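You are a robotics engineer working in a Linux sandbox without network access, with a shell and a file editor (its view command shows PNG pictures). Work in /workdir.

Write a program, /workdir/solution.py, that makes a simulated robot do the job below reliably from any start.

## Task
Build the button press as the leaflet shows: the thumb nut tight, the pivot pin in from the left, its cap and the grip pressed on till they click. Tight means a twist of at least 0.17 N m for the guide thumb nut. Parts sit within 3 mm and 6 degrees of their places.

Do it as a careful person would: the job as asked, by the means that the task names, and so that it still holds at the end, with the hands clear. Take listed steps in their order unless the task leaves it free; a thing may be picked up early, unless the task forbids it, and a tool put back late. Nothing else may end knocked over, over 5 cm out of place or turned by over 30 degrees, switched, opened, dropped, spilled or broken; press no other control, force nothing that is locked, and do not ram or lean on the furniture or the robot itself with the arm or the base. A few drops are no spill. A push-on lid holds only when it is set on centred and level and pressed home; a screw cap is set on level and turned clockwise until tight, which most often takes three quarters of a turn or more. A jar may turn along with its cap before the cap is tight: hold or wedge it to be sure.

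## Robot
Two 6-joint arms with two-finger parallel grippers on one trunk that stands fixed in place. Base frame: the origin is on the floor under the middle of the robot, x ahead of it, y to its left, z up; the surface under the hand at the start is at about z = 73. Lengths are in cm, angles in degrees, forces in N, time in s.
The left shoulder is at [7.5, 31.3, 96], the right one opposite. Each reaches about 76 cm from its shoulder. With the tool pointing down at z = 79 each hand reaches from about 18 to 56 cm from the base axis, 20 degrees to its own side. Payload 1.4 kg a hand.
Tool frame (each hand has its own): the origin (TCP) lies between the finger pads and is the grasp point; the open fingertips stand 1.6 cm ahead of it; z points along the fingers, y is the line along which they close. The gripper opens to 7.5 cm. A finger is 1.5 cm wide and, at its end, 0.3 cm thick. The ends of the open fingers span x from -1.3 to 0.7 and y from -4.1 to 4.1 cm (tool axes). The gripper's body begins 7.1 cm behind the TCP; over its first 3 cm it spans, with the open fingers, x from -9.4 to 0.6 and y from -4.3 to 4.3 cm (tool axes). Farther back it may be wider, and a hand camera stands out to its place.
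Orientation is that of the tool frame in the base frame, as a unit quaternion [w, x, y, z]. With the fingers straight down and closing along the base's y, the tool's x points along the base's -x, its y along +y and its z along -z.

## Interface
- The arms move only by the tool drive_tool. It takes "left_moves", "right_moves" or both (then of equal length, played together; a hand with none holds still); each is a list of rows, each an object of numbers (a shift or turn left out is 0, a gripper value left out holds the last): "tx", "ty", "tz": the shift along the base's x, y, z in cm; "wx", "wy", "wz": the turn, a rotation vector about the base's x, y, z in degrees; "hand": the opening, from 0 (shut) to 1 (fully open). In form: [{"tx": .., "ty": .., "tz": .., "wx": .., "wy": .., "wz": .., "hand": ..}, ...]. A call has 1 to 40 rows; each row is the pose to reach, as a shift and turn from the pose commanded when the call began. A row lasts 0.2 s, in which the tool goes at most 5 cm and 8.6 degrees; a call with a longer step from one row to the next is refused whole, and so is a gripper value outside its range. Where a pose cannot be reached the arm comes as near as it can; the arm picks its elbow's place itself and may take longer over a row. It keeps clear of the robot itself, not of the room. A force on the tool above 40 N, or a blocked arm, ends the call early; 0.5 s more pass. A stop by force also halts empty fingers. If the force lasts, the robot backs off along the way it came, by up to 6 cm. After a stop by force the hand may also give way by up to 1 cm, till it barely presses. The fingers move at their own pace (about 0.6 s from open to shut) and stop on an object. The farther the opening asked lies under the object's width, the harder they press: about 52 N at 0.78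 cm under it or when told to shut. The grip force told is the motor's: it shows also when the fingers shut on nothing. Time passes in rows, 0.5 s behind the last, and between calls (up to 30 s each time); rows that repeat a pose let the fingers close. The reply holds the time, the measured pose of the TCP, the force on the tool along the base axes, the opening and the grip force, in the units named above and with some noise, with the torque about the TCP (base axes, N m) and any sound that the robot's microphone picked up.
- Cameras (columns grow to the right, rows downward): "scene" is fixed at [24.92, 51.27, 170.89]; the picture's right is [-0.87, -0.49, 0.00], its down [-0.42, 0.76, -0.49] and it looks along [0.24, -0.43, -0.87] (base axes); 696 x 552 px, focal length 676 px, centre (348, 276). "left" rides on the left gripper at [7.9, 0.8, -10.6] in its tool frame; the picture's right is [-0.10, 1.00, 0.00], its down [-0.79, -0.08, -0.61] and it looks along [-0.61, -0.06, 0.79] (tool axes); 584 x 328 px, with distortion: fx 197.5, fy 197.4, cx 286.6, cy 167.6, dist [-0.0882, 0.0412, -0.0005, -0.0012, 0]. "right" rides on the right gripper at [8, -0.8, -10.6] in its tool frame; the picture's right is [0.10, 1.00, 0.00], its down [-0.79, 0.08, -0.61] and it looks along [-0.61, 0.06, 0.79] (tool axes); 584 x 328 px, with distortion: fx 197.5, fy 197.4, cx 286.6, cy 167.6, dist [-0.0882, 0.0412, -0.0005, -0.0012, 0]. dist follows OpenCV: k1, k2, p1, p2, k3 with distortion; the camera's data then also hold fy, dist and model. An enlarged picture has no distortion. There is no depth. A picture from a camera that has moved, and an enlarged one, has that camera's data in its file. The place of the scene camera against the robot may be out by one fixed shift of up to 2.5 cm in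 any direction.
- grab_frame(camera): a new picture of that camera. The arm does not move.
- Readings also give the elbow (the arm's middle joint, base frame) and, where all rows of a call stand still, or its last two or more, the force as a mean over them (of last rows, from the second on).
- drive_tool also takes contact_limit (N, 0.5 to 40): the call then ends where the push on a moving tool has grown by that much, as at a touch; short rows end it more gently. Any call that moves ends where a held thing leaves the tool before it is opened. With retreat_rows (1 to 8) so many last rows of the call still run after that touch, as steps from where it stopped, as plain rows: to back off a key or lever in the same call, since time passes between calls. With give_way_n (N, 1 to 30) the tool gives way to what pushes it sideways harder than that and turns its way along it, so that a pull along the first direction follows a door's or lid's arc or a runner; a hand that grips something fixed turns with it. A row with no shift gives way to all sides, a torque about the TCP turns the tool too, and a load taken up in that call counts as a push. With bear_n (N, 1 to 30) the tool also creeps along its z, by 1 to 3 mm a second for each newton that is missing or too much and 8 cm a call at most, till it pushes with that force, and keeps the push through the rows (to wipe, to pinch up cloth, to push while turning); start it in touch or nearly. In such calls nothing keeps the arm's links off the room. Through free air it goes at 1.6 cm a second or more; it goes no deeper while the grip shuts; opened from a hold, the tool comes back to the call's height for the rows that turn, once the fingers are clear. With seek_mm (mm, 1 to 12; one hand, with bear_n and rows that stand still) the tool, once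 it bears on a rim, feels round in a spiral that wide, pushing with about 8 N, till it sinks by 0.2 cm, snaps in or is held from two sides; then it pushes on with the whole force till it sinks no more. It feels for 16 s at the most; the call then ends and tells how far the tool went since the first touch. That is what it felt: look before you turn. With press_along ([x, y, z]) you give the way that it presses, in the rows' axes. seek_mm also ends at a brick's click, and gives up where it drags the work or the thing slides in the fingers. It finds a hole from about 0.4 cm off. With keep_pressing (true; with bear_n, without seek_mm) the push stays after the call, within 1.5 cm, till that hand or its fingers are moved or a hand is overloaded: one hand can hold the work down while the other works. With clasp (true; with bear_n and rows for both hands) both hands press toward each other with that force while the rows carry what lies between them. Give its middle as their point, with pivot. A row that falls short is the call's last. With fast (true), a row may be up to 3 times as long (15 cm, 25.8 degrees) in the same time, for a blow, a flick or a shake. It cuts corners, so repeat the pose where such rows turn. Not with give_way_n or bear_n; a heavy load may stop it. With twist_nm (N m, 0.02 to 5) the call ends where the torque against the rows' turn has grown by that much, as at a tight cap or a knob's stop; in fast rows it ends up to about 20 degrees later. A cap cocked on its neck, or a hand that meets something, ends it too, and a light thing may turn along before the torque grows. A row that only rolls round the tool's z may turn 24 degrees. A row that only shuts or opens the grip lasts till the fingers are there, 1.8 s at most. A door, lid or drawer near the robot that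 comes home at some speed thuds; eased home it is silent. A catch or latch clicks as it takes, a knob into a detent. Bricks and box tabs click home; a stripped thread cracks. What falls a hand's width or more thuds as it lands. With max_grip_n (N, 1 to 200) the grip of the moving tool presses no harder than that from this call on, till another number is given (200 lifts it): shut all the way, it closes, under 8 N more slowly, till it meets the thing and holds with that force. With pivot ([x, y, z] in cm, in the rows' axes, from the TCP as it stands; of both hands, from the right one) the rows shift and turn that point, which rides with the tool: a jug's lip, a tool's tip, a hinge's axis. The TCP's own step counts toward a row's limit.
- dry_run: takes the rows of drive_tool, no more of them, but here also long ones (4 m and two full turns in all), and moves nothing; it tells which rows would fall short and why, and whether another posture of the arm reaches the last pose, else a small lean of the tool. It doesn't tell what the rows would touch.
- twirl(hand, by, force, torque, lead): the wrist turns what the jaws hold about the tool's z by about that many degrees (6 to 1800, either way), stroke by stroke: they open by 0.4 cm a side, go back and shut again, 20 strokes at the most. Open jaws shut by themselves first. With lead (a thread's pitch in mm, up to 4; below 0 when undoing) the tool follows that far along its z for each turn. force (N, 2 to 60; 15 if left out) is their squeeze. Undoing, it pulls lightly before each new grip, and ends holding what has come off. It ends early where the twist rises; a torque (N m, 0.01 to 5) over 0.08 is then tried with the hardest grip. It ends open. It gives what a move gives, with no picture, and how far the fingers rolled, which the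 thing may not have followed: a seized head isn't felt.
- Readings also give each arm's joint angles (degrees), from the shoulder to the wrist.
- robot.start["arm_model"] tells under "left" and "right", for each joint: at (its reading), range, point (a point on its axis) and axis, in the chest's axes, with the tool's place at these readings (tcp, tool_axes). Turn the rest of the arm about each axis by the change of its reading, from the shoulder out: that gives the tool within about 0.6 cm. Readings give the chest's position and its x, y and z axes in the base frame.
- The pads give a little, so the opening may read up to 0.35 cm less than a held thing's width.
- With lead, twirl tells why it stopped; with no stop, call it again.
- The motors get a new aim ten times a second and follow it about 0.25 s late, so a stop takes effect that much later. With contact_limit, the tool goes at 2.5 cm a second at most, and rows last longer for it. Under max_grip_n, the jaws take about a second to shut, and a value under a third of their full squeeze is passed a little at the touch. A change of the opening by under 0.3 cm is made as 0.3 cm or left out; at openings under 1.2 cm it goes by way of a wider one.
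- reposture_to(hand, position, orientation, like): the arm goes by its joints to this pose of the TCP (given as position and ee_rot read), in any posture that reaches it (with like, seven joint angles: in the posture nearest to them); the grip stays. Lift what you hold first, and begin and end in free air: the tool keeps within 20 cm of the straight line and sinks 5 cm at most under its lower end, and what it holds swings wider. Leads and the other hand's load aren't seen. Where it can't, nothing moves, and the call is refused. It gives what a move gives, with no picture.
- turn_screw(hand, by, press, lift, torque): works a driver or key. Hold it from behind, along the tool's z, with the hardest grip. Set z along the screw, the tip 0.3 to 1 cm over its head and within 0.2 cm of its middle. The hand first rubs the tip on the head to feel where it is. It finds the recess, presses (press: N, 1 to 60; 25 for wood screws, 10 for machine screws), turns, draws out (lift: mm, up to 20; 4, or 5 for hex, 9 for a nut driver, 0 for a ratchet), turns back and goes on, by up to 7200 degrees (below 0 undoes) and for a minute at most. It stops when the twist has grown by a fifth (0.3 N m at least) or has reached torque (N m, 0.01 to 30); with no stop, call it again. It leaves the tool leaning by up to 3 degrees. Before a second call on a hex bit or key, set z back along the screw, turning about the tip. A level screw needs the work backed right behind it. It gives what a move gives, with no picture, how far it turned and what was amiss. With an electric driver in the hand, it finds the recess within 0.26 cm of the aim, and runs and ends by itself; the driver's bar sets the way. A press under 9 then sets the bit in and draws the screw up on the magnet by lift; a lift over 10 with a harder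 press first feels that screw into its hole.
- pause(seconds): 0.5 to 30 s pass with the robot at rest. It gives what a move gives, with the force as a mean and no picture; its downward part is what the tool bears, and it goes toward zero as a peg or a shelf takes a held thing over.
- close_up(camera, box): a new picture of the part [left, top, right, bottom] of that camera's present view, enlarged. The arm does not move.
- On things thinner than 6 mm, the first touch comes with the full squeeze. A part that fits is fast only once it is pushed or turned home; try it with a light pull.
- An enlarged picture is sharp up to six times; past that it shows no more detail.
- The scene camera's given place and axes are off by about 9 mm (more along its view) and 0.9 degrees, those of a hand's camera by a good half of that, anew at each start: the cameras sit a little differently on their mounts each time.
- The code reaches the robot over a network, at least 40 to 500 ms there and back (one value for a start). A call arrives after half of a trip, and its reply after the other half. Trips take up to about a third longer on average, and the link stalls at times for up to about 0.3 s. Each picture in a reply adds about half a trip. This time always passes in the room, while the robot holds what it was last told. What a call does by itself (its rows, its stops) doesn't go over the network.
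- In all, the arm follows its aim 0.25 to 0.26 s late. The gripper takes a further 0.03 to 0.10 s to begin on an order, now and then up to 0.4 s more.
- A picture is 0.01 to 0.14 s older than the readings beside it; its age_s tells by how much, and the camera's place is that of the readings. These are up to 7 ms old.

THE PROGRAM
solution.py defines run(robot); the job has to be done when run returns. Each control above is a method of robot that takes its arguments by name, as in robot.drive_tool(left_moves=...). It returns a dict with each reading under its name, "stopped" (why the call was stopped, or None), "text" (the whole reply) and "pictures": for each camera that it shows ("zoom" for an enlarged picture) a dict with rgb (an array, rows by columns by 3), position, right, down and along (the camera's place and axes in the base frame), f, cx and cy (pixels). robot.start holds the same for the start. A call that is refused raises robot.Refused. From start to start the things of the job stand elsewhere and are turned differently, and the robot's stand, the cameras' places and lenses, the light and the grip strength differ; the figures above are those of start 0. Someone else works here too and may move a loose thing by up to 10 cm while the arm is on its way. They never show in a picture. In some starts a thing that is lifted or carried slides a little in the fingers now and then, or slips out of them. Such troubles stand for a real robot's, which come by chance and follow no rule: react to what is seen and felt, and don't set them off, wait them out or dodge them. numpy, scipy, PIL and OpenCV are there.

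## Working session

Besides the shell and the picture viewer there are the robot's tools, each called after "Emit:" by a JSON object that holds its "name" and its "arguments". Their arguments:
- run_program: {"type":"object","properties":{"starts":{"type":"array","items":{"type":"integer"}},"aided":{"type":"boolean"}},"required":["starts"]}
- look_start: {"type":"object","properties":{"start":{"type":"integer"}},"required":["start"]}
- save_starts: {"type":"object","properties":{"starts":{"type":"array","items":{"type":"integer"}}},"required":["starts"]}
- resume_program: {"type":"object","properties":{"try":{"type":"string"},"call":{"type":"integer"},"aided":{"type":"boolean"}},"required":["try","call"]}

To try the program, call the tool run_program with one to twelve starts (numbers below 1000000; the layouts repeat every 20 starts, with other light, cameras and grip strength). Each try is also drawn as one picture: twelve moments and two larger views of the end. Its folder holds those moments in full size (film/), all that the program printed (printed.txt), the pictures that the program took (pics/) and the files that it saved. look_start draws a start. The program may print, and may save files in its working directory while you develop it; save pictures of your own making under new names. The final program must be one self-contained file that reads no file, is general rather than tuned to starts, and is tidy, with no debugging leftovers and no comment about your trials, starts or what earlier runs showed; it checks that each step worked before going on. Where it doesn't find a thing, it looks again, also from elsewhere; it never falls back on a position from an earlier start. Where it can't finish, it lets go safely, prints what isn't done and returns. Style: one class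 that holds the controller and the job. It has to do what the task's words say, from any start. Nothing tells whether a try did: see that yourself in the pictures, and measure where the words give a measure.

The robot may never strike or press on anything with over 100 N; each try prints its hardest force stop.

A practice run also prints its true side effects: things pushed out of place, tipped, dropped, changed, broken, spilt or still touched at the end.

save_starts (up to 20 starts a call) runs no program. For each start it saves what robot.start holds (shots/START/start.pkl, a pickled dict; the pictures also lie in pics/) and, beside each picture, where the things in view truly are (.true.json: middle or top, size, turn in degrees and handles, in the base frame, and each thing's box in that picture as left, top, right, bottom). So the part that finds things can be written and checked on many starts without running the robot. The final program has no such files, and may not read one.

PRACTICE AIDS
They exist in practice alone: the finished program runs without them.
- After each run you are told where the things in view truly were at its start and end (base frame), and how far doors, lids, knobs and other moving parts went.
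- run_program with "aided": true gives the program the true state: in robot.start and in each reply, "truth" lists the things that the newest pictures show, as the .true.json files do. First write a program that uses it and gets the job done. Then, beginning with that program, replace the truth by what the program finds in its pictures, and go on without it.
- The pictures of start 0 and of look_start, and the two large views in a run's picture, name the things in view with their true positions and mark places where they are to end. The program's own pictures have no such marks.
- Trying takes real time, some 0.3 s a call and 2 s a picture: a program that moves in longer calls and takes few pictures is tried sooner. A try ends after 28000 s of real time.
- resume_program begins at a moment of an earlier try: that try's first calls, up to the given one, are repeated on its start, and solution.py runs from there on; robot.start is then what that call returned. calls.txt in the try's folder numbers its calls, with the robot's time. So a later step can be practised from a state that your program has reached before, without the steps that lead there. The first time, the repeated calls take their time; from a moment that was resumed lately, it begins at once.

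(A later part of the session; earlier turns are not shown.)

```bash
cd /workdir; cat src/e_find.py
```

```text
    # ------------------------------------------------------------ finding things

    def overviews(self, near=None):
        """Whole views of the table: the scene camera's first, then the hands' of what has been seen the least."""
        area = WORK_AREA + Z
        unseen = np.ones(len(area)) if near is None else np.exp(-nearest(area, near) / 12)
        view = self.look('scene')
        for _ in range(8):
            yield view
            solids = self.cover(view['name'], [*self.loose, *([] if view['name'] == 'scene' else ['arms'])])['solids']
            unseen = unseen * np.where(self.open_to(view, area, solids), .03, 1)
            solids, choices = self.cover('scene', [*self.loose, *self.seated, 'arms'])['solids'], []
            for point in self.random.choice(area, 14, p=unseen / unseen.sum()):
                hand = 'left' if point[1] > self.random.normal() * 12 else 'right'
                for q in self.viewpoints(hand, point, (28, 42), 300, ['arm'])[:6]:
                    guess = dict(self.lens_of(hand), camera=forward(hand, q) @ self.mount(hand))
                    choices.append((unseen @ self.open_to(guess, area, solids), hand, q))
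            if choices:
                _, hand, q = max(choices, key=lambda choice: choice[0])
                self.clear_of(hand, q)
                self.travel(hand, q, FULL_GAP)
                view = self.look(hand)

    def lens_of(self, name):
        lens = self.lens[name]
        return dict(name=name, f=lens['f'], centre=np.array([lens['cx'], lens['cy']]), size=np.array(lens['rgb'].shape[1::-1]))

    @staticmethod
    def open_to(view, points, solids):
        """Which points a view shows well."""
        eye = view['camera'][:3, 3]
        good = in_view(view, points, 25) & (np.linalg.norm(points - eye, axis=1) < view['f'] / 4.2)
        if view['name'] in SIDE:
            good &= project(view, points)[:, 1] < .62 * view['size'][1]
        good[good] = ~hidden(points[good], eye, solids, 1.5)
        return good

    def patches(self, view, tint, height):
        """The middles of the largest patches of a tint that a view shows, taken to be that high over the table."""
        mask = cv2.morphologyEx(np.uint8(tints(view['rgb'], view['white'])[tint]), cv2.MORPH_OPEN, np.ones((5, 5)))
        _, _, stats, middles = cv2.connectedComponentsWithStats(mask)
        points = on_level(view, middles[1 + np.argsort(-stats[1:, 4])], self.level() + height)
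        return points[on_table(points)]

    def spot_frame(self, view):
        """The frame's pose as a view shows it and a closer view of it, or None. Its size there tells how far off it is."""
        view, trust = self.covered(view, 'frame', *self.seated), trust_of(3, 3, 3, .7, .7, 6)
        for centre in self.patches(view, 'green', 9)[:2]:
            centres = on_level(view, project(view, centre), centre[2] + np.array([[-6], [-3], [0], [3], [6]]))
            poses = pose(turn(2, np.arange(0, 360, 8)), centres[:, None] - 9 * Z) @ shift(-1.5, -5.5, 0)
            match = search(FRAME_SHAPE, poses.reshape(-1, 4, 4), view, 6, trust, (0, 4, 8), tries=12)
            near = self.covered(self.look(view['name'], apply(match.pose, (1, 4, 10)), 18), 'frame', *self.seated)
            ray = match.pose[:3, 3] - near['camera'][:3, 3]
            match = search(FRAME_SHAPE, shift(np.outer([0, -.02, .02], ray)) @ match.pose, near, 1, trust, (0, 4, 8), cell=3)
            shown, whole = ((edges[:, 2] > ARM[2][0]).sum() for edges in (
                outline(FRAME_SHAPE, match.pose, near), outline(FRAME_SHAPE, match.pose, dict(near, cover=NOTHING), -999)))
            if match.score > LIKELY and shown > .5 * whole:  # the base alone does not tell which way it faces
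                return match.pose, near

    def find_frame(self):
        for view in self.overviews():
            T, near = self.spot_frame(view) or (None, None)
            if T is None:
                continue
            if self.frame_anchor is None:
                self.frame_anchor = pose(turn(2, heading(T[:3, 0])), [*T[:2, 3], TABLE])
            else:
                self.unsettle_frame(2, 5, T)
            if self.see_frame(near, 2., T):
                return
        raise Trouble('the frame is nowhere to be seen')

    def fixtures_in(self, view):
        """The large things beyond the work that a view shows, such as the leaflet's stand, as tall boxes."""
        xs, ys = np.arange(58., 96), np.arange(-84., 84)
        grid = np.stack([*np.meshgrid(xs, ys), np.full((len(ys), len(xs)), self.level())], -1)
        busy = cv2.remap(clutter(view, .5 * scale_of(view)), np.float32(project(view, grid)), None, cv2.INTER_LINEAR) > BUSY
        busy &= ~hidden(grid.reshape(-1, 3), view['camera'][:3, 3], self.cover(view['name'])['solids'], 2.).reshape(busy.shape)
        busy = cv2.morphologyEx(np.uint8(busy), cv2.MORPH_CLOSE, np.ones((3, 3)))
        _, labels, stats, _ = cv2.connectedComponentsWithStats(cv2.morphologyEx(busy, cv2.MORPH_OPEN, np.ones((4, 4))))
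        strips = ((stats[:, 4] > 140)[labels] & (labels > 0)).reshape(-1, 6, len(xs)).any(1)
        fronts = grey_opening(np.where(strips.any(1), xs[strips.argmax(1)], 120), 3)
        return [box_of((x - 1, 130), (y - 1.5, y + 6.5), (TABLE, TABLE + 27)) for x, y in zip(fronts, ys[::6]) if x < 120]

    def see_surroundings(self):
        """Finds the table's front edge and the large things on it."""
        view, edge = self.covered(self.look('scene')), join(wire([(0, -60, 0), (0, 45, 0)], 1.))
        lines = [fit(edge, shift(x, 0, self.level()), view, trust_of(1, .01, .01, .01, .01, 1), (3, 2, 1)) for x in range(18, 33)]
        self.front = max([18] + [line.pose[0, 3] for line in lines if line.score > .4])
        self.fixtures = self.fixtures_in(view)

    def hints(self, view, near):
        """Points at which a view shows something small that is not known yet: the plainest first, or the nearest to some points."""
        view, scale = self.covered(view, *([] if near is None else ['frame'])), scale_of(view)
        busy = clutter(view, .7 * scale)
        peaks = np.argwhere((busy == cv2.dilate(busy, np.ones((int(2.5 * scale) | 1,) * 2))) & (busy > BUSY))
        points = on_level(view, peaks[:, ::-1], self.level() + 1)
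        depth = -distance(points, self.fixtures_in(view))
        rank = -busy[tuple(peaks.T)] if near is None else nearest(points, near) / 100
        order = np.argsort((depth > 0) + rank)
        sharp = np.linalg.norm(points - view['camera'][:3, 3], axis=1) < view['f'] / 3.6
        points = points[order][(on_table(points, 0 if near is None else 6) & (depth < 7) & sharp & (points[:, 0] > self.front))[order]]
        return points[~hidden(points, view['camera'][:3, 3], view['cover']['solids'], .5)]

    def ground(self, view, point):
        """The height of what a thing rests on where a view shows the point."""
        for x, y, (_, top) in (ARM, PLATE, WOOD):
            local = apply(inverse(self.frame()), on_level(view, project(view, point), self.level() + top + 1))
            if x[0] < local[0] < x[1] and y[0] < local[1] < y[1]:
                return self.level() + top
        return self.level()

    def match_at(self, name, view, point, rests):
        """The worth and the pose of the best match of a part that rests in one of these ways where a view shows the point."""
        part, middle, fits = PARTS[name], middle_of(name), []
        for rest in rests:
            centre = on_level(view, project(view, point), apply(rest, middle)[2])
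            yaws = [0] if is_round(name, rest) else np.arange(0, 180 if name == 'block' else 360, 12 - size_of(name) // 3)
            poses = shift(centre * [1, 1, 0]) @ pose(turn(2, yaws)) @ rest
            trust = level_trust(rest, 1, .01 if len(yaws) == 1 else 8)
            match = search(part.shape, poses, view, .5 * size_of(name) + 1, trust, middle, True, 3, 3 if len(yaws) == 1 else 6)
            matches = [match] + [search(part.shape, [swung(match.pose, core_of(name).mean(0), half + a) for a in (0, -4, 4)], view,
                                        1.5, trust, middle, True) for half in (0, 180) if len(yaws) > 1 and match.score > .3]
            fits += [(self.worth(name, match, view) * self.credit(name, match, view), levelled(rest, match.pose)) for match in matches]
        return max(fits, key=lambda found: found[0])

    def credit(self, name, match, view):
        """How far a new match is believed: less if much of it is hidden, if it stands in a pattern or borrows the frame's edges."""
        part, T = PARTS[name], match.pose
        if match.score < .3:
            return 0.
        whole = len(outline(part.shape, T, dict(view, cover=NOTHING), -999))
        if name in IN_BLOCK and T[2, 2] > .9:
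            return min(1, 2 * match.count / whole)
        crowd = crowding(view, apply(T, corners_of(part.boxes)), self.level())
        borrowed = shared_edges(view, part.shape, T, FRAME_SHAPE, self.frame())
        return min(1, 1.25 * match.count / whole) * min(1, 1.15 - 2.5 * crowd) * min(1, 1.1 - borrowed)

    def worth(self, name, match, view):
        """A match's score: less if its colour is wrong or it sticks in the frame, more for the coil, which never fits closely."""
        core = apply(match.pose, core_of(name))
        tint = max(tint_share(view, core, TINT.get(name, 'grey')), .5 * tint_share(view, core, 'grey') * (name == 'cap'))
        inside = distance(apply(match.pose, [box.pose[:3, 3] for box in PARTS[name].boxes] + [(0, -15, 1)] * (name == 'lever')),
                          boxes_at(self.frame(), FRAME_BOXES)).min() < 0
        return match.score * min(1, tint / .6, match.count / 40, 1 - .5 * inside) * (1.25 if name == 'spring' else 1)

    def identify(self, camera, points, rests, on_frame=False):
        """Looks closely at points and takes note of the things there; rests tells how each that is sought may rest."""
        eye, found = self.camera(camera)[:3, 3], []
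        for point in points:
            sure = {name: T for name, (worth, T) in self.sort_out(found).items() if worth > SURE}
            if len(sure) == len(rests):
                break
            if any(hidden(point[None], eye, moved(T, PARTS[name].shape)['solids'], .6)[0] for name, T in sure.items()):
                continue
            near = self.covered(self.look(camera, point, 12 if {'lever', 'block'} & set(rests) - set(sure) else 8))
            column, row = project(near, point).astype(int)
            reach = int(3.5 * near['f'] / np.linalg.norm(point - eye))
            shown = tints(near['rgb'][max(row - reach, 0):row + reach, max(column - reach, 0):column + reach], near['white'])
            ground = shift(0, 0, self.ground(near, point) if on_frame else self.level())
            found += [(*self.match_at(name, near, point, ground @ rests[name]), name) for name in rests
                      if shown[TINT.get(name, 'grey')].sum() > .02 * reach ** 2]
        for name, (worth, self.loose[name]) in self.sort_out(found).items():
            if name != 'block' and (on_frame or camera in SIDE or worth < .55):
                self.unsure.append(name)
                self.faint.add(name)

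    def sort_out(self, found):
        """Of matches (worth, pose, name), the best likely one of each thing such that no two overlap."""
        chosen, taken = {}, [box for name, T in self.loose.items() if name != 'block' for box in boxes_at(T, PARTS[name].boxes)]
        for worth, T, name in sorted(found, key=lambda entry: -entry[0] * size_of(entry[2]) ** .15):
            refuted = any(other == name and np.linalg.norm(point - T[:3, 3]) < 1.5 for other, point in self.refuted)
            if worth > LIKELY and name not in chosen and not refuted and T[0, 3] > self.front and distance(apply(T, core_of(name)), taken).min() > .1:
                chosen[name] = worth, T
                taken += boxes_at(T, PARTS[name].boxes)
        return chosen

    def missing(self):
        known = [*self.loose, *self.seated, *(name for name, _ in self.held.values())]
        return [name for name in PARTS if name not in known]

    def whereabouts(self, any_way):
        """Where the missing things were last seen, if they may lie in any way."""
        return [self.last_seen.get(name, WORK_AREA.mean(0)) for name in self.missing()] if any_way else None

    def seek(self, view, near=None):
        """Takes note of the missing things that a view shows: as they are laid out, or lying in any way near some points."""
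        camera, eye = view['name'], view['camera'][:3, 3]
        if 'block' in self.missing():
            points = self.patches(view, 'yellow', 2)
            points = points[~hidden(points, eye, self.cover(camera)['solids'], .5)]
            self.identify(camera, points[:5], dict(block=RESTS['block'][:1]))
        standing = {name: [shift(0, 0, rise)] for name, rise in IN_BLOCK.items() if name in self.missing()}
        if standing and 'block' in self.loose:
            holes = apply(self.loose['block'], BLOCK_HOLES)
            self.identify(camera, holes[in_view(view, holes)], standing)
        rests = {name: RESTS[name][:1 if near is None else None] for name in self.missing()
                 if name != 'block' and (near is not None or name not in IN_BLOCK)}
        if rests:
            self.identify(camera, self.hints(view, near)[:20 + 3 * len(rests)], rests, near is not None)

    def shows(self, view, name):
        """Whether a loose thing's place is open to a view."""
        points = apply(self.loose[name], core_of(name))
        points = points[points[:, 2] >= np.median(points[:, 2])]
        solids = self.cover(view['name'], [name, 'block', *IN_BLOCK])['solids']
        return (in_view(view, points, 10) & ~hidden(points, view['camera'][:3, 3], solids, .8)).mean() > .8

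    def glance(self, view):
        """Checks the loose things that a view shows, and forgets those that are gone."""
        for name in [name for name in self.loose if self.shows(view, name)]:
            T = self.loose[name]
            seen = self.see_loose(name, T, self.look(view['name'], apply(T, middle_of(name)), 3 + .6 * size_of(name)), 1.5)
            if seen is not None:
                self.loose[name] = levelled(T, seen)
            elif name not in self.faint:
                self.forget(name)

    def forget(self, name):
        """Takes note that a thing is not where it was."""
        self.last_seen[name] = apply(self.place_of(name), middle_of(name))
        self.held = {hand: load for hand, load in self.held.items() if load[0] != name}
        self.fast.discard(name)
        self.focus_on(None)
        for places in (self.loose, self.seated):
            places.pop(name, None)

    def refute(self, name):
        """Takes note that what looked like a part is something else."""
        self.refuted.append((name, self.loose.pop(name)[:3, 3]))

    def doubt(self, name):
        """Has a loose part looked for anew; not at the same place, if it was never plainly seen there."""
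        (self.refute if name in self.faint else self.forget)(name)

    def check_frame(self):
        """Makes sure of the frame's place, and finds it anew if it has been moved."""
        if not self.see_frame(self.look('scene', apply(self.frame(), (1, 4, 10)), 18), 2.):
            self.find_frame()

    def survey(self):
        """Makes sure of the places of the frame and of all loose things."""
        self.park_both()
        self.check_frame()
        self.glance(self.look('scene'))
        for name in set(self.missing()) & set(self.last_seen) & self.tried:
            if np.linalg.norm(self.last_seen[name] - apply(self.frame() @ PARTS[name].seat, middle_of(name))) < 5:
                self.seated[name] = PARTS[name].seat
                with suppress(Lost):
                    self.see_seated(name)
                self.park_both()
        for any_way in (False, True)[set(self.missing()) <= set(self.last_seen):]:
            for view in self.overviews(self.whereabouts(any_way)) if self.missing() else ():
                self.seek(view, self.whereabouts(any_way))
                if view['name'] == 'scene' and not any_way and set(self.missing()) & set(ALIKE):
                    self.unsure += [name for name in ALIKE if name in self.loose and name not in self.unsure]
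                while self.unsure:
                    self.inspect_loose(self.unsure.pop(), any_way)
                if not self.missing():
                    break
        self.refuted = []
        if self.missing():
            raise Trouble(f'the {self.missing()[0]} is nowhere to be seen')

    def view_from_near(self, point, marks, without=()):
        """Puts a hand where its camera sees a point, and most marks, obliquely from near; returns the hand."""
        solids, choices = self.cover('scene', [*without, 'arms'])['solids'], []
        for distances, hand in product(((17, 32), (30, 48)), SIDE):
            for q in self.viewpoints(hand, point, distances, 700, ['arm'])[:50] if len(choices) < 20 or distances[0] < 20 else ():
                eye = (forward(hand, q) @ self.mount(hand))[:3, 3]
                cost = 4 * hidden(marks, eye, solids, .4).mean() + abs(angle(eye - point, Z) - 50) / 50 + np.linalg.norm(eye - point) / 20
                choices.append((cost + np.abs(q - self.joints(hand)).max() / 200 + self.random.random() / 5, hand, q))
        if not choices:
            raise Trouble('there is no room to look from near')
        _, hand, q = min(choices, key=lambda choice: choice[0])
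        self.clear_of(hand, q)
        self.travel(hand, q, FULL_GAP)
        return hand

    def inspect_loose(self, name, any_way):
        """Makes sure from near that a part is there, that it is not a missing one of like size, and which way up it lies."""
        T = self.loose[name]
        point = apply(T, middle_of(name))
        try:
            hand = self.view_from_near(point, apply(T, core_of(name))[::3], [name])
        except Trouble:
            return self.refute(name)
        view = self.covered(self.look(hand, point, 3.5 + .6 * size_of(name)), name)
        ground = shift(0, 0, self.ground(view, point))
        rests = {other: list(ground @ RESTS[other][:None if any_way else 1]) for other in ALIKE
                 if other in self.missing() and name in ALIKE}
        as_found = [shift(point * [-1, -1, 0]) @ T] * (not any_way or name in IN_BLOCK)
        rests[name] = as_found + list(ground @ RESTS[name]) * any_way
        worth, seen, best = max(((*self.match_at(other, view, point, rests[other]), other) for other in rests), key=lambda found: found[0])
        if worth < LIKELY or best != name:
            self.refute(name)
        if worth > LIKELY:
            self.loose[best] = seen
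```

```bash
cd /workdir; cat /tmp/rel.py; for r in 157 159; do echo == $r; grep -n "STEP\|TROUBLE\|focus lever\|see_seated\|retake" runs/052_start$r/log.txt | sed -n '/STEP lever/,/STEP cap/p' | cut -c1-200; done; sed -n 1,330p src/c_things.py | grep -n "SEATED_\|DRIFT\|VAGUE\|MEETS\|ENTRY\|ENTERED\|RELEASE" 
```

```text
import sys,pickle,numpy as np
sys.path.insert(0,'/workdir/dev')
np.set_printoptions(precision=2,suppress=True,linewidth=170)
import sol
from sol import *
run,name,a,b=sys.argv[1],sys.argv[2],int(sys.argv[3]),int(sys.argv[4])
NAMES={'die':'lower die','guide':'edge guide','nut':'guide thumb nut','bush':'guide bush','spring':'return spring','ram':'press ram','lever':'press lever','pin':'pivot pin','cap':'pivot cap','grip':'lever grip','block':'die block'}
shots=pickle.load(open(f'/workdir/runs/{run}/shots.pkl','rb'))
for v in shots[a:b]:
    t=v['truth'];f=t['press frame'];F=pose(turn(2,f['yaw']),[*f['centre'][:2],73])@shift(-FRAME_MIDDLE)
    p=t[NAMES[name]];c=apply(inverse(F),p['centre'])
    est=None
    for h,(n,P) in v['held'].items():
        if n==name and v['name']==h:
            T=inverse(v['frame'])@v['camera']@P; est=(apply(T,middle_of(name)),rotvec(T[:3,:3]@PARTS[name].seat[:3,:3].T))
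    print(v['n'],v['call'],v['name'],v['by'],'true',c,round((p['yaw']-f['yaw']+180)%360-180,1),p.get('tilt'),'est',*(est or ()))
== 157
336:[#535 t=954 real=1359 cpu=115] STEP lever
372:   v281 right focus lever True 0.77 [ 0.03  0.14  0.15  0.41  0.23 -0.23]
373:[#589 t=1014 real=1446 cpu=121] see_seated ['lever'] True
382:[#597 t=1026 real=1463 cpu=124] STEP pin
409:[#633 t=1087 real=1583 cpu=127] TROUBLE pin the pin sticks
421:[#677 t=1146 real=1690 cpu=151] STEP pin
423:   v334 right focus lever True 0.79 [ 0.09  0.18  0.06  0.37  0.36 -0.23]
424:[#680 t=1152 real=1698 cpu=153] see_seated ['lever'] True
462:[#741 t=1238 real=1823 cpu=159] see_seated ['pin'] True
470:[#747 t=1243 real=1833 cpu=162] STEP cap
== 159
433:[#741 t=1243 real=1934 cpu=208] STEP lever
470:   v375 right focus lever True 0.69 [-0.02  0.06  0.12  0.08  0.23 -0.05]
471:[#804 t=1326 real=2042 cpu=215] see_seated ['lever'] True
480:[#811 t=1331 real=2053 cpu=218] STEP pin
508:[#851 t=1395 real=2152 cpu=220] TROUBLE pin the pin sticks
520:[#894 t=1451 real=2236 cpu=244] STEP pin
522:   v428 left focus lever True 0.81 [-0.01  0.28  0.06  0.16  0.21 -0.69]
524:   v430 left focus lever True 0.79 [-0.01  0.28  0.07  0.12  0.04 -0.56]
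525:[#900 t=1460 real=2246 cpu=246] see_seated ['lever'] False
533:[#906 t=1468 real=2256 cpu=249] STEP lever
535:   v437 right focus lever True 0.77 [ 0.09  0.32 -0.01  0.49  0.16 -0.23]
537:   v439 right focus lever True 0.73 [ 0.1   0.3   0.    0.6   0.02 -0.22]
538:[#912 t=1478 real=2264 cpu=251] see_seated ['lever'] False
540:[#919 t=1489 real=2273 cpu=252] retake ['lever'] right
567:   v458 right focus lever True 0.83 [-0.1   0.01  0.03  0.23 -0.26  0.21]
568:[#961 t=1528 real=2324 cpu=256] see_seated ['lever'] True
577:[#969 t=1539 real=2337 cpu=259] STEP pin
579:   v466 left focus lever True 0.79 [-0.13  0.09  0.13  0.52 -0.16  0.15]
580:[#972 t=1549 real=2342 cpu=260] see_seated ['lever'] True
610:[#1016 t=1609 real=2408 cpu=265] see_seated ['pin'] True
618:[#1022 t=1614 real=2417 cpu=268] STEP cap
107:RELEASE = dict(bush=.9, nut=1.6)  # height over the seat at which the fingers open
110:ENTRY = dict(die=(.2, 10), guide=(.1, -6), nut=(.1, -8), bush=(.3, 10), pin=(.12, 10),
112:ENTERED = dict(nut=.3, cap=.3)
114:DRIFT = {**dict.fromkeys(PARTS, (.12, .12, .5, 1.5, 1.5, .01)), 'guide': (.12, .12, .5, 1.5, 1.5, 2),
117:VAGUE = {'spring': (.02, .02, .4), 'pinned lever': (.02, .5, .02)}  # coils and a rod look much the same when slid along
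118:SEATED_BELOW, SEATED_WITHIN = dict(nut=.9, grip=1.), dict(spring=.55, lever=.2, grip=1.)  # cm, if not the usual
121:MEETS = dict(ram='spring', pin='lever', cap='pin')  # a part that is put on may push this one away, or else sets it right
123:SEATED_BY = dict(guide=['right'], pin=['left'], cap=['right'])  # at home, only this hand gets to the seat
```

```bash
cd /workdir; cat src/c_things.py
```

```text
# ---------------------------------------------------------------- the press and its parts
# Frame axes: origin on the table under the ram, x to the right and y to the back of the press.

TABLE, TABLE_FRONT = 73., 30.
WORK_AREA = np.array([(x, y, TABLE) for x in range(32, 75, 2) for y in range(-60, 43, 2)])
WOOD = (-9, 12.5), (-6, 14.5), (.38, 3.5)
PLATE = (-4.5, 10), (-3.5, 13), (3.5, 5.7)
ARM = (-1.95, 1.95), (-2.1, 7.37), (14.5, 17.5)
CHEEK = (.89, 1.95), (3.62, 7.37), (17.5, 24.2)
STOP = (-.89, .89), (4.35, 7.37), (17.5, 21.73)
COLUMN = (-1.95, 1.95), (7.25, 12.5), (5.7, 17.5)
PIVOT = np.array([0, 5.5, 22.87])
STUD = np.array([6.64, 0, 7.85])
DOWEL = np.array([8.83, 0, 6.68])
FRAME_MIDDLE = np.array([1.75, 4.25, 0])


def frame_shape():
    (_, side), (nose, _), (under, top) = ARM
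    (slot, _), (front, back), (_, crown) = CHEEK
    deck, (near, far) = PLATE[2][1], COLUMN[1]
    shapes = [brick(*PLATE), block(*np.array(WOOD) + [.06, -.06]), block(*ARM), block(*STOP),
              wire([(-side, front, top), (-side, nose, top), (side, nose, top), (side, front, top)]),
              wire([(-side, near - .5, under), (-side, nose, under), (side, nose, under), (side, near - .5, under)]),
              wire(loop(*STOP[:2], STOP[2][1])), ring(1.04, (0, 0, top)), ring(.64, (0, 0, deck)),
              hull([(x, y, z) for x in (.1 - side, side - .1) for y, z in
                    [(near + .1, deck), (far - .1, deck), (far - .5, 13.5), (9.8, top - .7), (near + .1, top)]])]
    shapes += [lathe([(r, deck), (r, at[2])], (at[0], 0, 0)) for r, at in ((.27, STUD), (.3, DOWEL))]
    for s in (-1, 1):
        x = sorted((s * slot, s * side))
        shapes += [block(x, *CHEEK[1:]), wire(loop(x, CHEEK[1], crown)),
                   wire([(s * side, nose, under), (s * side, nose, top)]),
                   wire([(x[0], front, crown), (x[0], front, top), (x[1], front, top), (x[1], front, crown)]),
                   wire([(s * side, back, top), (s * side, back, crown)]),
                   wire([(s * slot, back, STOP[2][1]), (s * slot, back, crown)]),
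                   ring(.44, PIVOT + s * side * X, X), ring(.44, PIVOT + s * slot * X, X),
                   rod((s * (side - .5), near + .5, deck + .5), (s * (side - .5), near + .5, 12), .5)]
    x, y, z = np.array(WOOD) + [.3, -.3]
    for level in z:
        corners = loop(x, y, level)
        shapes += [rod(a, b, .3) for a, b in zip(corners, corners[1:])]
    return join(*shapes)


FRAME_SHAPE = frame_shape()
FRAME_BOXES = [box_of(*WOOD), box_of(*PLATE), box_of(*ARM), box_of(*COLUMN), box_of(ARM[0], *CHEEK[1:]),
               post(.3, (5.7, STUD[2]), STUD[0]), post(.3, (5.7, DOWEL[2]), DOWEL[0])]

# A part's origin is its leading end: it goes to its seat along its own -z, the last depth cm inside something.
# width is what the fingers close on, and the fingertips stay above hold (in the part's z).
Part = namedtuple('Part', 'shape boxes height width hold seat depth spins')


def turned_part(profile, rings, posts, width, hold, seat, depth, smooth=False):
    shape = join(lathe(profile, smooth=smooth), *[ring(r, (0, 0, z)) for r, z in rings])
    return Part(shape, [post(r, z) for r, *z in posts], profile[-1][1], width, (0, 0, hold), seat, depth, None)


PARTS = {
    'die': turned_part([(.6, 0), (.6, 1.1), (1.2, 1.1), (1.2, 2.47), (1.05, 2.7)], [(.85, 2.71)],
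                       [(.6, 0, 1.1), (1.2, 1.1, 2.7)], 2.4, 1.35, shift(0, 0, 4.6), 1.1),
    'guide': Part(join(brick((-3.8, 3.1), (-2.2, 2.2), (0, .54), .15), brick((-3.8, -3.09), (-2.2, 2.2), (.54, 2.16), .15),
                       ring(.38, (0, 0, .54)), ring(.38, (2.2, 0, .54))),
                  [box_of((-3.8, 3.1), (-2.2, 2.2), (0, .54)), box_of((-3.8, -3.09), (-2.2, 2.2), (0, 2.16))],
                  2.16, 4.4, (-3.35, 0, .3), shift(STUD[0], 0, 5.7), 2.15, (0, 180)),
    'nut': turned_part([(.64, 0), (.64, .75), (1.265, .75), (1.265, 1.8), (1.17, 1.9)], [(.43, 1.91), (.33, -.01)],
                       [(.64, 0, .75), (1.265, .75, 1.9)], 2.53, .65, shift(STUD[0], 0, 6.24), 1.61),
    'bush': turned_part([(.9, 0), (.99, .1), (.99, 2.88), (1.4, 2.88), (1.4, 3.51), (1.325, 3.6)], [(.85, 3.61), (.75, -.01)],
                        [(1, 0, 2.88), (1.4, 2.88, 3.6)], 2.8, 2.2, shift(0, 0, 14.62), 2.88),
    'spring': Part(coil(.97, .26, [0, .55, 6.45, 7], [.11, .13, 2.27, 2.29]), [post(1.1, (0, 2.4))],
                   2.4, 2.2, (0, 0, .6), shift(0, 0, 18.22), 0., None),
    'ram': turned_part([(.54, 0), (.695, .2), (.695, 9), (1.3, 9), (1.3, 9.88), (1.2, 10)], [],
                       [(.7, 0, 9), (1.3, 9, 10)], 2.6, 8.5, shift(0, 0, 11.62), 9.7),
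    'lever': Part(join(brick((-.8, .8), (-7.76, 1.8), (0, 2), .2), ring(.46, (.8, 0, 1), X), ring(.46, (-.8, 0, 1), X),
                       lathe([(.49, 7.76), (.49, 16.83), (.36, 17)], (0, 0, 1), -Y)),
                  [box_of((-.8, .8), (-7.76, 1.8), (0, 2)), box_of((-.5, .5), (-17, -7.76), (.5, 1.5))],
                  2., 1.6, (0, -5.2, .45), shift(0, PIVOT[1], 21.8), 2.4, (90, -90)),
    'pin': turned_part([(.32, 0), (.4, .1), (.4, 5), (1.01, 5), (1.01, 6.29), (.9, 6.4)], [],
                       [(.4, 0, 5), (1.01, 5, 6.4)], 2.02, 5.15, along(-X, PIVOT + 3.05 * X), 5.),
    'cap': turned_part([(1.01, 0), (1.01, 1), (1, 1.45), (.8, 1.7)], [(.85, 1.71), (.42, -.01)], [(1.01, 0, 1.7)],
                       2.02, .3, along(X, PIVOT + 1.95 * X), 1.1, True),
    'grip': turned_part([(1.09, 0), (1.09, 4.03), (1.5, 4.86), (1.65, 5.54), (1.39, 6.61), (.58, 7.2)], [(.52, -.01)],
                        [(1.09, 0, 4.2), (1.6, 4.2, 7.2)], 2.18, 1.9, along(-Y, PIVOT - 13 * Y), 4., True)}

KNOB = PARTS['grip']._replace(width=3.3, hold=(0, 0, 4.4))  # the grip, held by its ball
PINCH = np.array([0, 0, .8])
MOST_LEAD = 9.6  # degrees; with a joint's aim farther ahead, the arm counts as blocked
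FINGERTIP = np.array([0, 0, 1.6])
FIRM_TWIST = .3  # N m

# A stance is the x and y of the frame's middle and its heading; at home both hands reach every seat.
HOME, HOME_SPREAD = np.array([47., -9, -85]), np.array([3.5, 6, 8])
STANCE_CM = np.array([1, 1, .2])
BASE_RIM = wire(loop(*WOOD[:2], 2), 2.5)['edges'][:, :3]
FEET = np.array(loop((-7.5, 11), (-4.5, 13), 0)[:4])
FRAME_WEIGHT, FRICTION, PAYLOAD = 25., .9, 14.
FOOT_LOADS = np.array([(FRAME_WEIGHT, *loads) for loads in product((0, 1.5, 3, 5.5, 8), repeat=4)
                       if 0 <= FRAME_WEIGHT - sum(loads) <= PAYLOAD])
GRASP_BEARS = np.array([1.6, .45, 1.6])  # N m about the tool's axes
HAUL_GRASPS = np.array([pose(tool_axes(spin, tilt), at) for tilt in range(-20, 81, 10)
                        for at, spins in (((0, 5.5, 21), (0, 90, 180, -90)), ((0, .2, 15.8), (90, -90))) for spin in spins])
BASE_HOLDS = np.array([pose(tool_axes(spin, tilt, roll), (x, y, WOOD[2][1])) @ shift(-FINGERTIP) for spin in range(0, 181, 30)
                       for x, y in ((-7, -4.5), (-2, -4.8), (6, -4.8), (11, -4.8)) for tilt in (0, 15, 30) for roll in (-45, 0, 45)])

TILT = dict(die=-30, guide=-25, nut=0, pin=20, cap=20)  # liked between the tool's z and the part's -z
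LIFT = dict(die=2., pin=3.3)  # out of the die block
RELEASE = dict(bush=.9, nut=1.6)  # height over the seat at which the fingers open
SQUEEZE = dict(spring=10)
WEIGHT = dict(die=.65, guide=1.6, nut=.4, bush=.5, spring=.1, ram=1.45, lever=2.7, pin=.5, cap=.1, grip=.4)  # N
ENTRY = dict(die=(.2, 10), guide=(.1, -6), nut=(.1, -8), bush=(.3, 10), pin=(.12, 10),
             cap=(.12, -10))  # cm short of the middle and degrees of lean with which a part first touches
ENTERED = dict(nut=.3, cap=.3)
# By how much a part that was left at its seat may be off, in its own axes.
DRIFT = {**dict.fromkeys(PARTS, (.12, .12, .5, 1.5, 1.5, .01)), 'guide': (.12, .12, .5, 1.5, 1.5, 2),
         'spring': (.4, .4, .05, .3, .3, .01), 'grip': (.3, .1, .5, 1.5, 2, .01),
         'lever': (.08, .15, .3, 1.5, 1, 2.5), 'pinned lever': (.06, .015, .05, 1.5, 1, 2.5)}
VAGUE = {'spring': (.02, .02, .4), 'pinned lever': (.02, .5, .02)}  # coils and a rod look much the same when slid along
SEATED_BELOW, SEATED_WITHIN = dict(nut=.9, grip=1.), dict(spring=.55, lever=.2, grip=1.)  # cm, if not the usual
REST_TURNS = dict(guide=range(0, 360, 45), lever=range(-60, 61, 30), grip=range(-60, 61, 30))
HANDY = np.array([42, 35, TABLE])  # for the left hand
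MEETS = dict(ram='spring', pin='lever', cap='pin')  # a part that is put on may push this one away, or else sets it right
DETOUR = 2.  # cost of setting a part down on the way
SEATED_BY = dict(guide=['right'], pin=['left'], cap=['right'])  # at home, only this hand gets to the seat

BLOCK_SIZE = (-8.5, 8.5), (-3, 3), (0, 3.2)
BLOCK_HOLES = np.array([(x, 0, 4.5) for x in (0, -5.5, 5.5)])
PARTS['block'] = Part(brick(*BLOCK_SIZE), [box_of(*BLOCK_SIZE)], 3.2, 6., (0, 0, 0), None, 0., (0,))
STEPS = 'die', 'guide', 'nut', 'bush', 'spring', 'ram', 'lever', 'pin', 'cap', 'grip'
LIKELY, SURE = .42, .62  # scores of a match
TALLEST = 10.  # of the loose things
BUSY = .006  # clutter that bare table does not reach
ALIKE = 'nut', 'bush', 'spring', 'cap'  # small and round, so that one may be taken for another from afar
IN_BLOCK = dict(die=2.08, pin=.8)  # height at which they stand in the die block
TINT = dict(block='yellow', bush='yellow', nut='yellow', lever='red', cap='black', grip='black')  # all others are grey


def frame_at(stances, level):
    at = np.concatenate([stances[..., :2], 0 * stances[..., 2:] + level], -1)
    return pose(turn(2, stances[..., 2]), at) @ shift(-FRAME_MIDDLE)


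def stance_of(T):
    return np.r_[apply(T, FRAME_MIDDLE)[:2], heading(T[:3, 0])]


def stance_gap(start, end):
    gap = end - start
    return np.concatenate([gap[..., :2], wrap(gap[..., 2:])], -1)


def finger_shape(gap):
    """The fingers and their rail as solids, in tool axes."""
    tip, knee, root = FINGER[[0, 4, -1]]
    return join(*[hull([(x, side * (gap / 2 + y), z) for z, low, thick in ends for x in (low, FINGER_EDGE) for y in (0, thick)])
                  for side in (-1, 1) for ends in ((tip, knee), (knee, root))], block((-9.4, .6), (-4.3, 4.3), (-10, -7)))


def finger_edges(gap):
    """The fingers' outline as their own camera sees it."""
    lines = [([(.65, .308, 1.4), (.65, .761, -1.114), (.65, 2.082, -4.25)], .15), ([(.65, .06, 1.6), (.65, .26, 1.6)], .03),
             ([(-.548, 0, 1.4), (-1.829, .011, 0), (-4.49, .192, -3)], .15)]
    return join(*[wire((np.array(line) + gap / 2 * Y) * [1, side, 1], step) for side in (-1, 1) for line, step in lines])


def grasp_poses(part, tilts, spins):
    """Tool poses in a part's axes: tilted from its -z toward the heading spin."""
    lean = np.sin(np.radians(tilts))
    R = tool_axes(spins, tilts)
    far_end = min(part.height - part.hold[2] - .25, 1.7)
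    rise = np.where(np.abs(tilts) <= 90, .62 * np.abs(lean), far_end + (.62 - far_end) * np.abs(lean))
    tip = np.array(part.hold) + rise[..., None] * Z + .7 * lean[..., None] * turn(2, spins)[..., 0]
    return pose(R, tip - 1.6 * R[..., 2])


TILTS = np.r_[-180:-100:10., -100:100:5., 100:180:10.]


def grasp_table(part):
    """A part's grasps by kind; grasps of one kind differ only by a turn that leaves the part the same."""
    spins = part.spins
    grasps = grasp_poses(part, *np.meshgrid(TILTS, np.arange(-180, 180, 10.) if spins is None else spins, indexing='ij'))
    return grasps if spins is None else grasps.reshape(-1, 1, 4, 4)


GRASPS = {name: grasp_table(part) for name, part in PARTS.items()}
KNOB_GRASPS = grasp_table(KNOB).reshape(-1, 4, 4)


def makeshift_tables(name):
    """Grasps for when the usual ones fail: on the guide's fence or plate, the lever's top and bottom, a short part's ends."""
    part = PARTS[name]
    if name == 'guide':
        return [np.array([[grasp_poses(part._replace(hold=(-3.45, y, .75)), np.array(tilt), spin)]
                          for tilt in range(0, 101, 10) for spin in (90, -90) for y in (0, -1.3 * np.sign(spin))]),
                np.array([[pose(tool_axes(spin, tilt), (x, 0, .27)) @ shift(0, 0, -1.1)]
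                          for tilt in range(-180, 180, 15) for spin in (0, 180) for x in (-2, 2)])]
    if name == 'lever':
        return [np.array([[shift(0, 0, 1) @ pose(turn(1, a)) @ shift(0, 0, -.5) @ grasp_poses(part, np.array(tilt), spin)]
                          for a in (90, -90) for spin in (90, -90) for tilt in (0, 10, 20, 30)])]
    ends = pose(turn(2, np.arange(0, 360, 10)), part.height / 2 * Z) @ pose(turn(0, [[90], [-90]])) @ shift(0, 0, -1.1)
    return [ends] if part.height < 5 else []


def width_of(name, grasp):
    """What the fingers close on in a grasp."""
    if name == 'guide' and abs(grasp[0, 1]) > .7:
        return .71
    return PARTS[name].height if abs(grasp[2, 1]) > .7 else PARTS[name].width


def askew(name, T, skew):
    """Where a part at T comes to lie if the fingers close on it so many degrees askew."""
    return swung(T, np.array(PARTS[name].hold) + .7 * Z, skew)


def opening(width, skew=0):
    """The gap with which the fingers come to a part."""
    return min(width + 2 + abs(skew) / 12, FULL_GAP)


def corners_of(boxes):
    signs = np.array([(x, y, z) for x in (-1, 1) for y in (-1, 0, 1) for z in (-1, 1)])
    return np.vstack([apply(box.pose, signs * box.half) for box in boxes])


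def middle_of(name):
    corners = corners_of(PARTS[name].boxes)
    return (corners.min(0) + corners.max(0)) / 2


def size_of(name):
    return np.ptp(corners_of(PARTS[name].boxes), axis=0).max()


def core_of(name):
    """Points inside a part; of the lever, inside its painted bar."""
    steps = np.array(np.meshgrid(*[np.linspace(-.6, .6, 4)] * 3)).reshape(3, -1).T
    return np.vstack([apply(box.pose, steps * box.half) for box in PARTS[name].boxes[:1 if name == 'lever' else 2]])


def balance_of(name):
    """A part's centre of gravity."""
    return np.average([box.pose[:3, 3] for box in PARTS[name].boxes], 0, [box.half.prod() for box in PARTS[name].boxes])


def settled(name, ups):
    """Where up is in a part's axes once it has toppled to rest from each of these attitudes."""
    arms, steps = balance_of(name) - corners_of(PARTS[name].boxes), .04 * np.array(list(product((0, -1, 1), repeat=3)))
    for _ in range(50):
        tries = unit(ups[:, None] + steps)
        ups = tries[np.arange(len(ups)), (tries @ arms.T).max(2).argmin(1)]
    return ups


def rests_of(name):
    """The poses in which a part rests with its middle over the origin; it is laid out in the first."""
    part, weight, rests = PARTS[name], balance_of(name), []
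    for axis in (0,) if part.spins is None else (0, 1):
        R = turn(axis, np.arange(360))
        points = corners_of(part.boxes) if name == 'spring' else contour(part.shape, 999 * np.eye(3)[axis])[:, :3]
        height = ((weight - points) @ R[:, 2].T).max(0)
        steady = (height == minimum_filter1d(height, 21, mode='wrap')) & (height < 6.5)
        rests += [shift((R[a] @ (weight - middle_of(name))) * [1, 1, 0] + height[a] * Z) @ pose(R[a]) @ shift(-weight)
                  for a in np.flatnonzero(steady) if (a <= 180 or part.spins) and (a or not axis)]
    if name in ('lever', 'spring'):  # these are the same when turned over
        return [rest for rest in rests if rest[[0, 2], 2].min() > -.5]
    if name == 'guide':  # it does not balance on its fence
        return [rest for rest in rests if rest[2, 2] > -.99]
    return rests[1:] + rests[:1] if name == 'grip' else rests


RESTS = {name: rests_of(name) for name in PARTS}
SAFE_RESTS = dict(RESTS, ram=RESTS['ram'][1::-1])  # for setting a part down, the best first


def on_table(points, margin=0):
    """Which points lie where the work may be."""
    return (np.abs(points[:, :2] - [53, -12]) < np.add([29, 54], margin)).all(1)


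def scale_of(view):
    """About how many pixels a cm of the table takes in a view."""
    return view['f'] * max(-view['camera'][2, 2], .5) / (view['camera'][2, 3] - TABLE)


def is_round(name, T):
    """Whether a part at T looks the same from all sides."""
    return PARTS[name].spins is None and abs(T[2, 2]) > .9


def swung(T, middle, degrees):
    """The pose turned about the upright through a point of it."""
    centre = apply(T, middle)
    return shift(centre) @ pose(turn(2, degrees)) @ shift(-centre) @ T


def levelled(T, seen):
    """The pose T, slid over the table and turned about the upright to where it was seen."""
    R = turn(2, rotvec(seen[:3, :3] @ T[:3, :3].T)[2]) @ T[:3, :3]
    return pose(R, [*seen[:2, 3], T[2, 3]])


def level_trust(T, cm, degrees):
    """Trust in the pose of a thing that rests on something level."""
    R = np.kron(np.eye(2), T[:3, :3])
    return R.T @ trust_of(cm, cm, .12, .3, .3, degrees) @ R


# One leg of a part's way: it is taken, maybe askew, and then seated or set down at a place.
Leg = namedtuple('Leg', 'cost hand grasp skew place')
NO_LEG = Leg(np.inf, None, None, 0, None)


class Trouble(Exception):
    """A step did not work."""


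class Lost(Trouble):
    """A thing is not where it was."""
```

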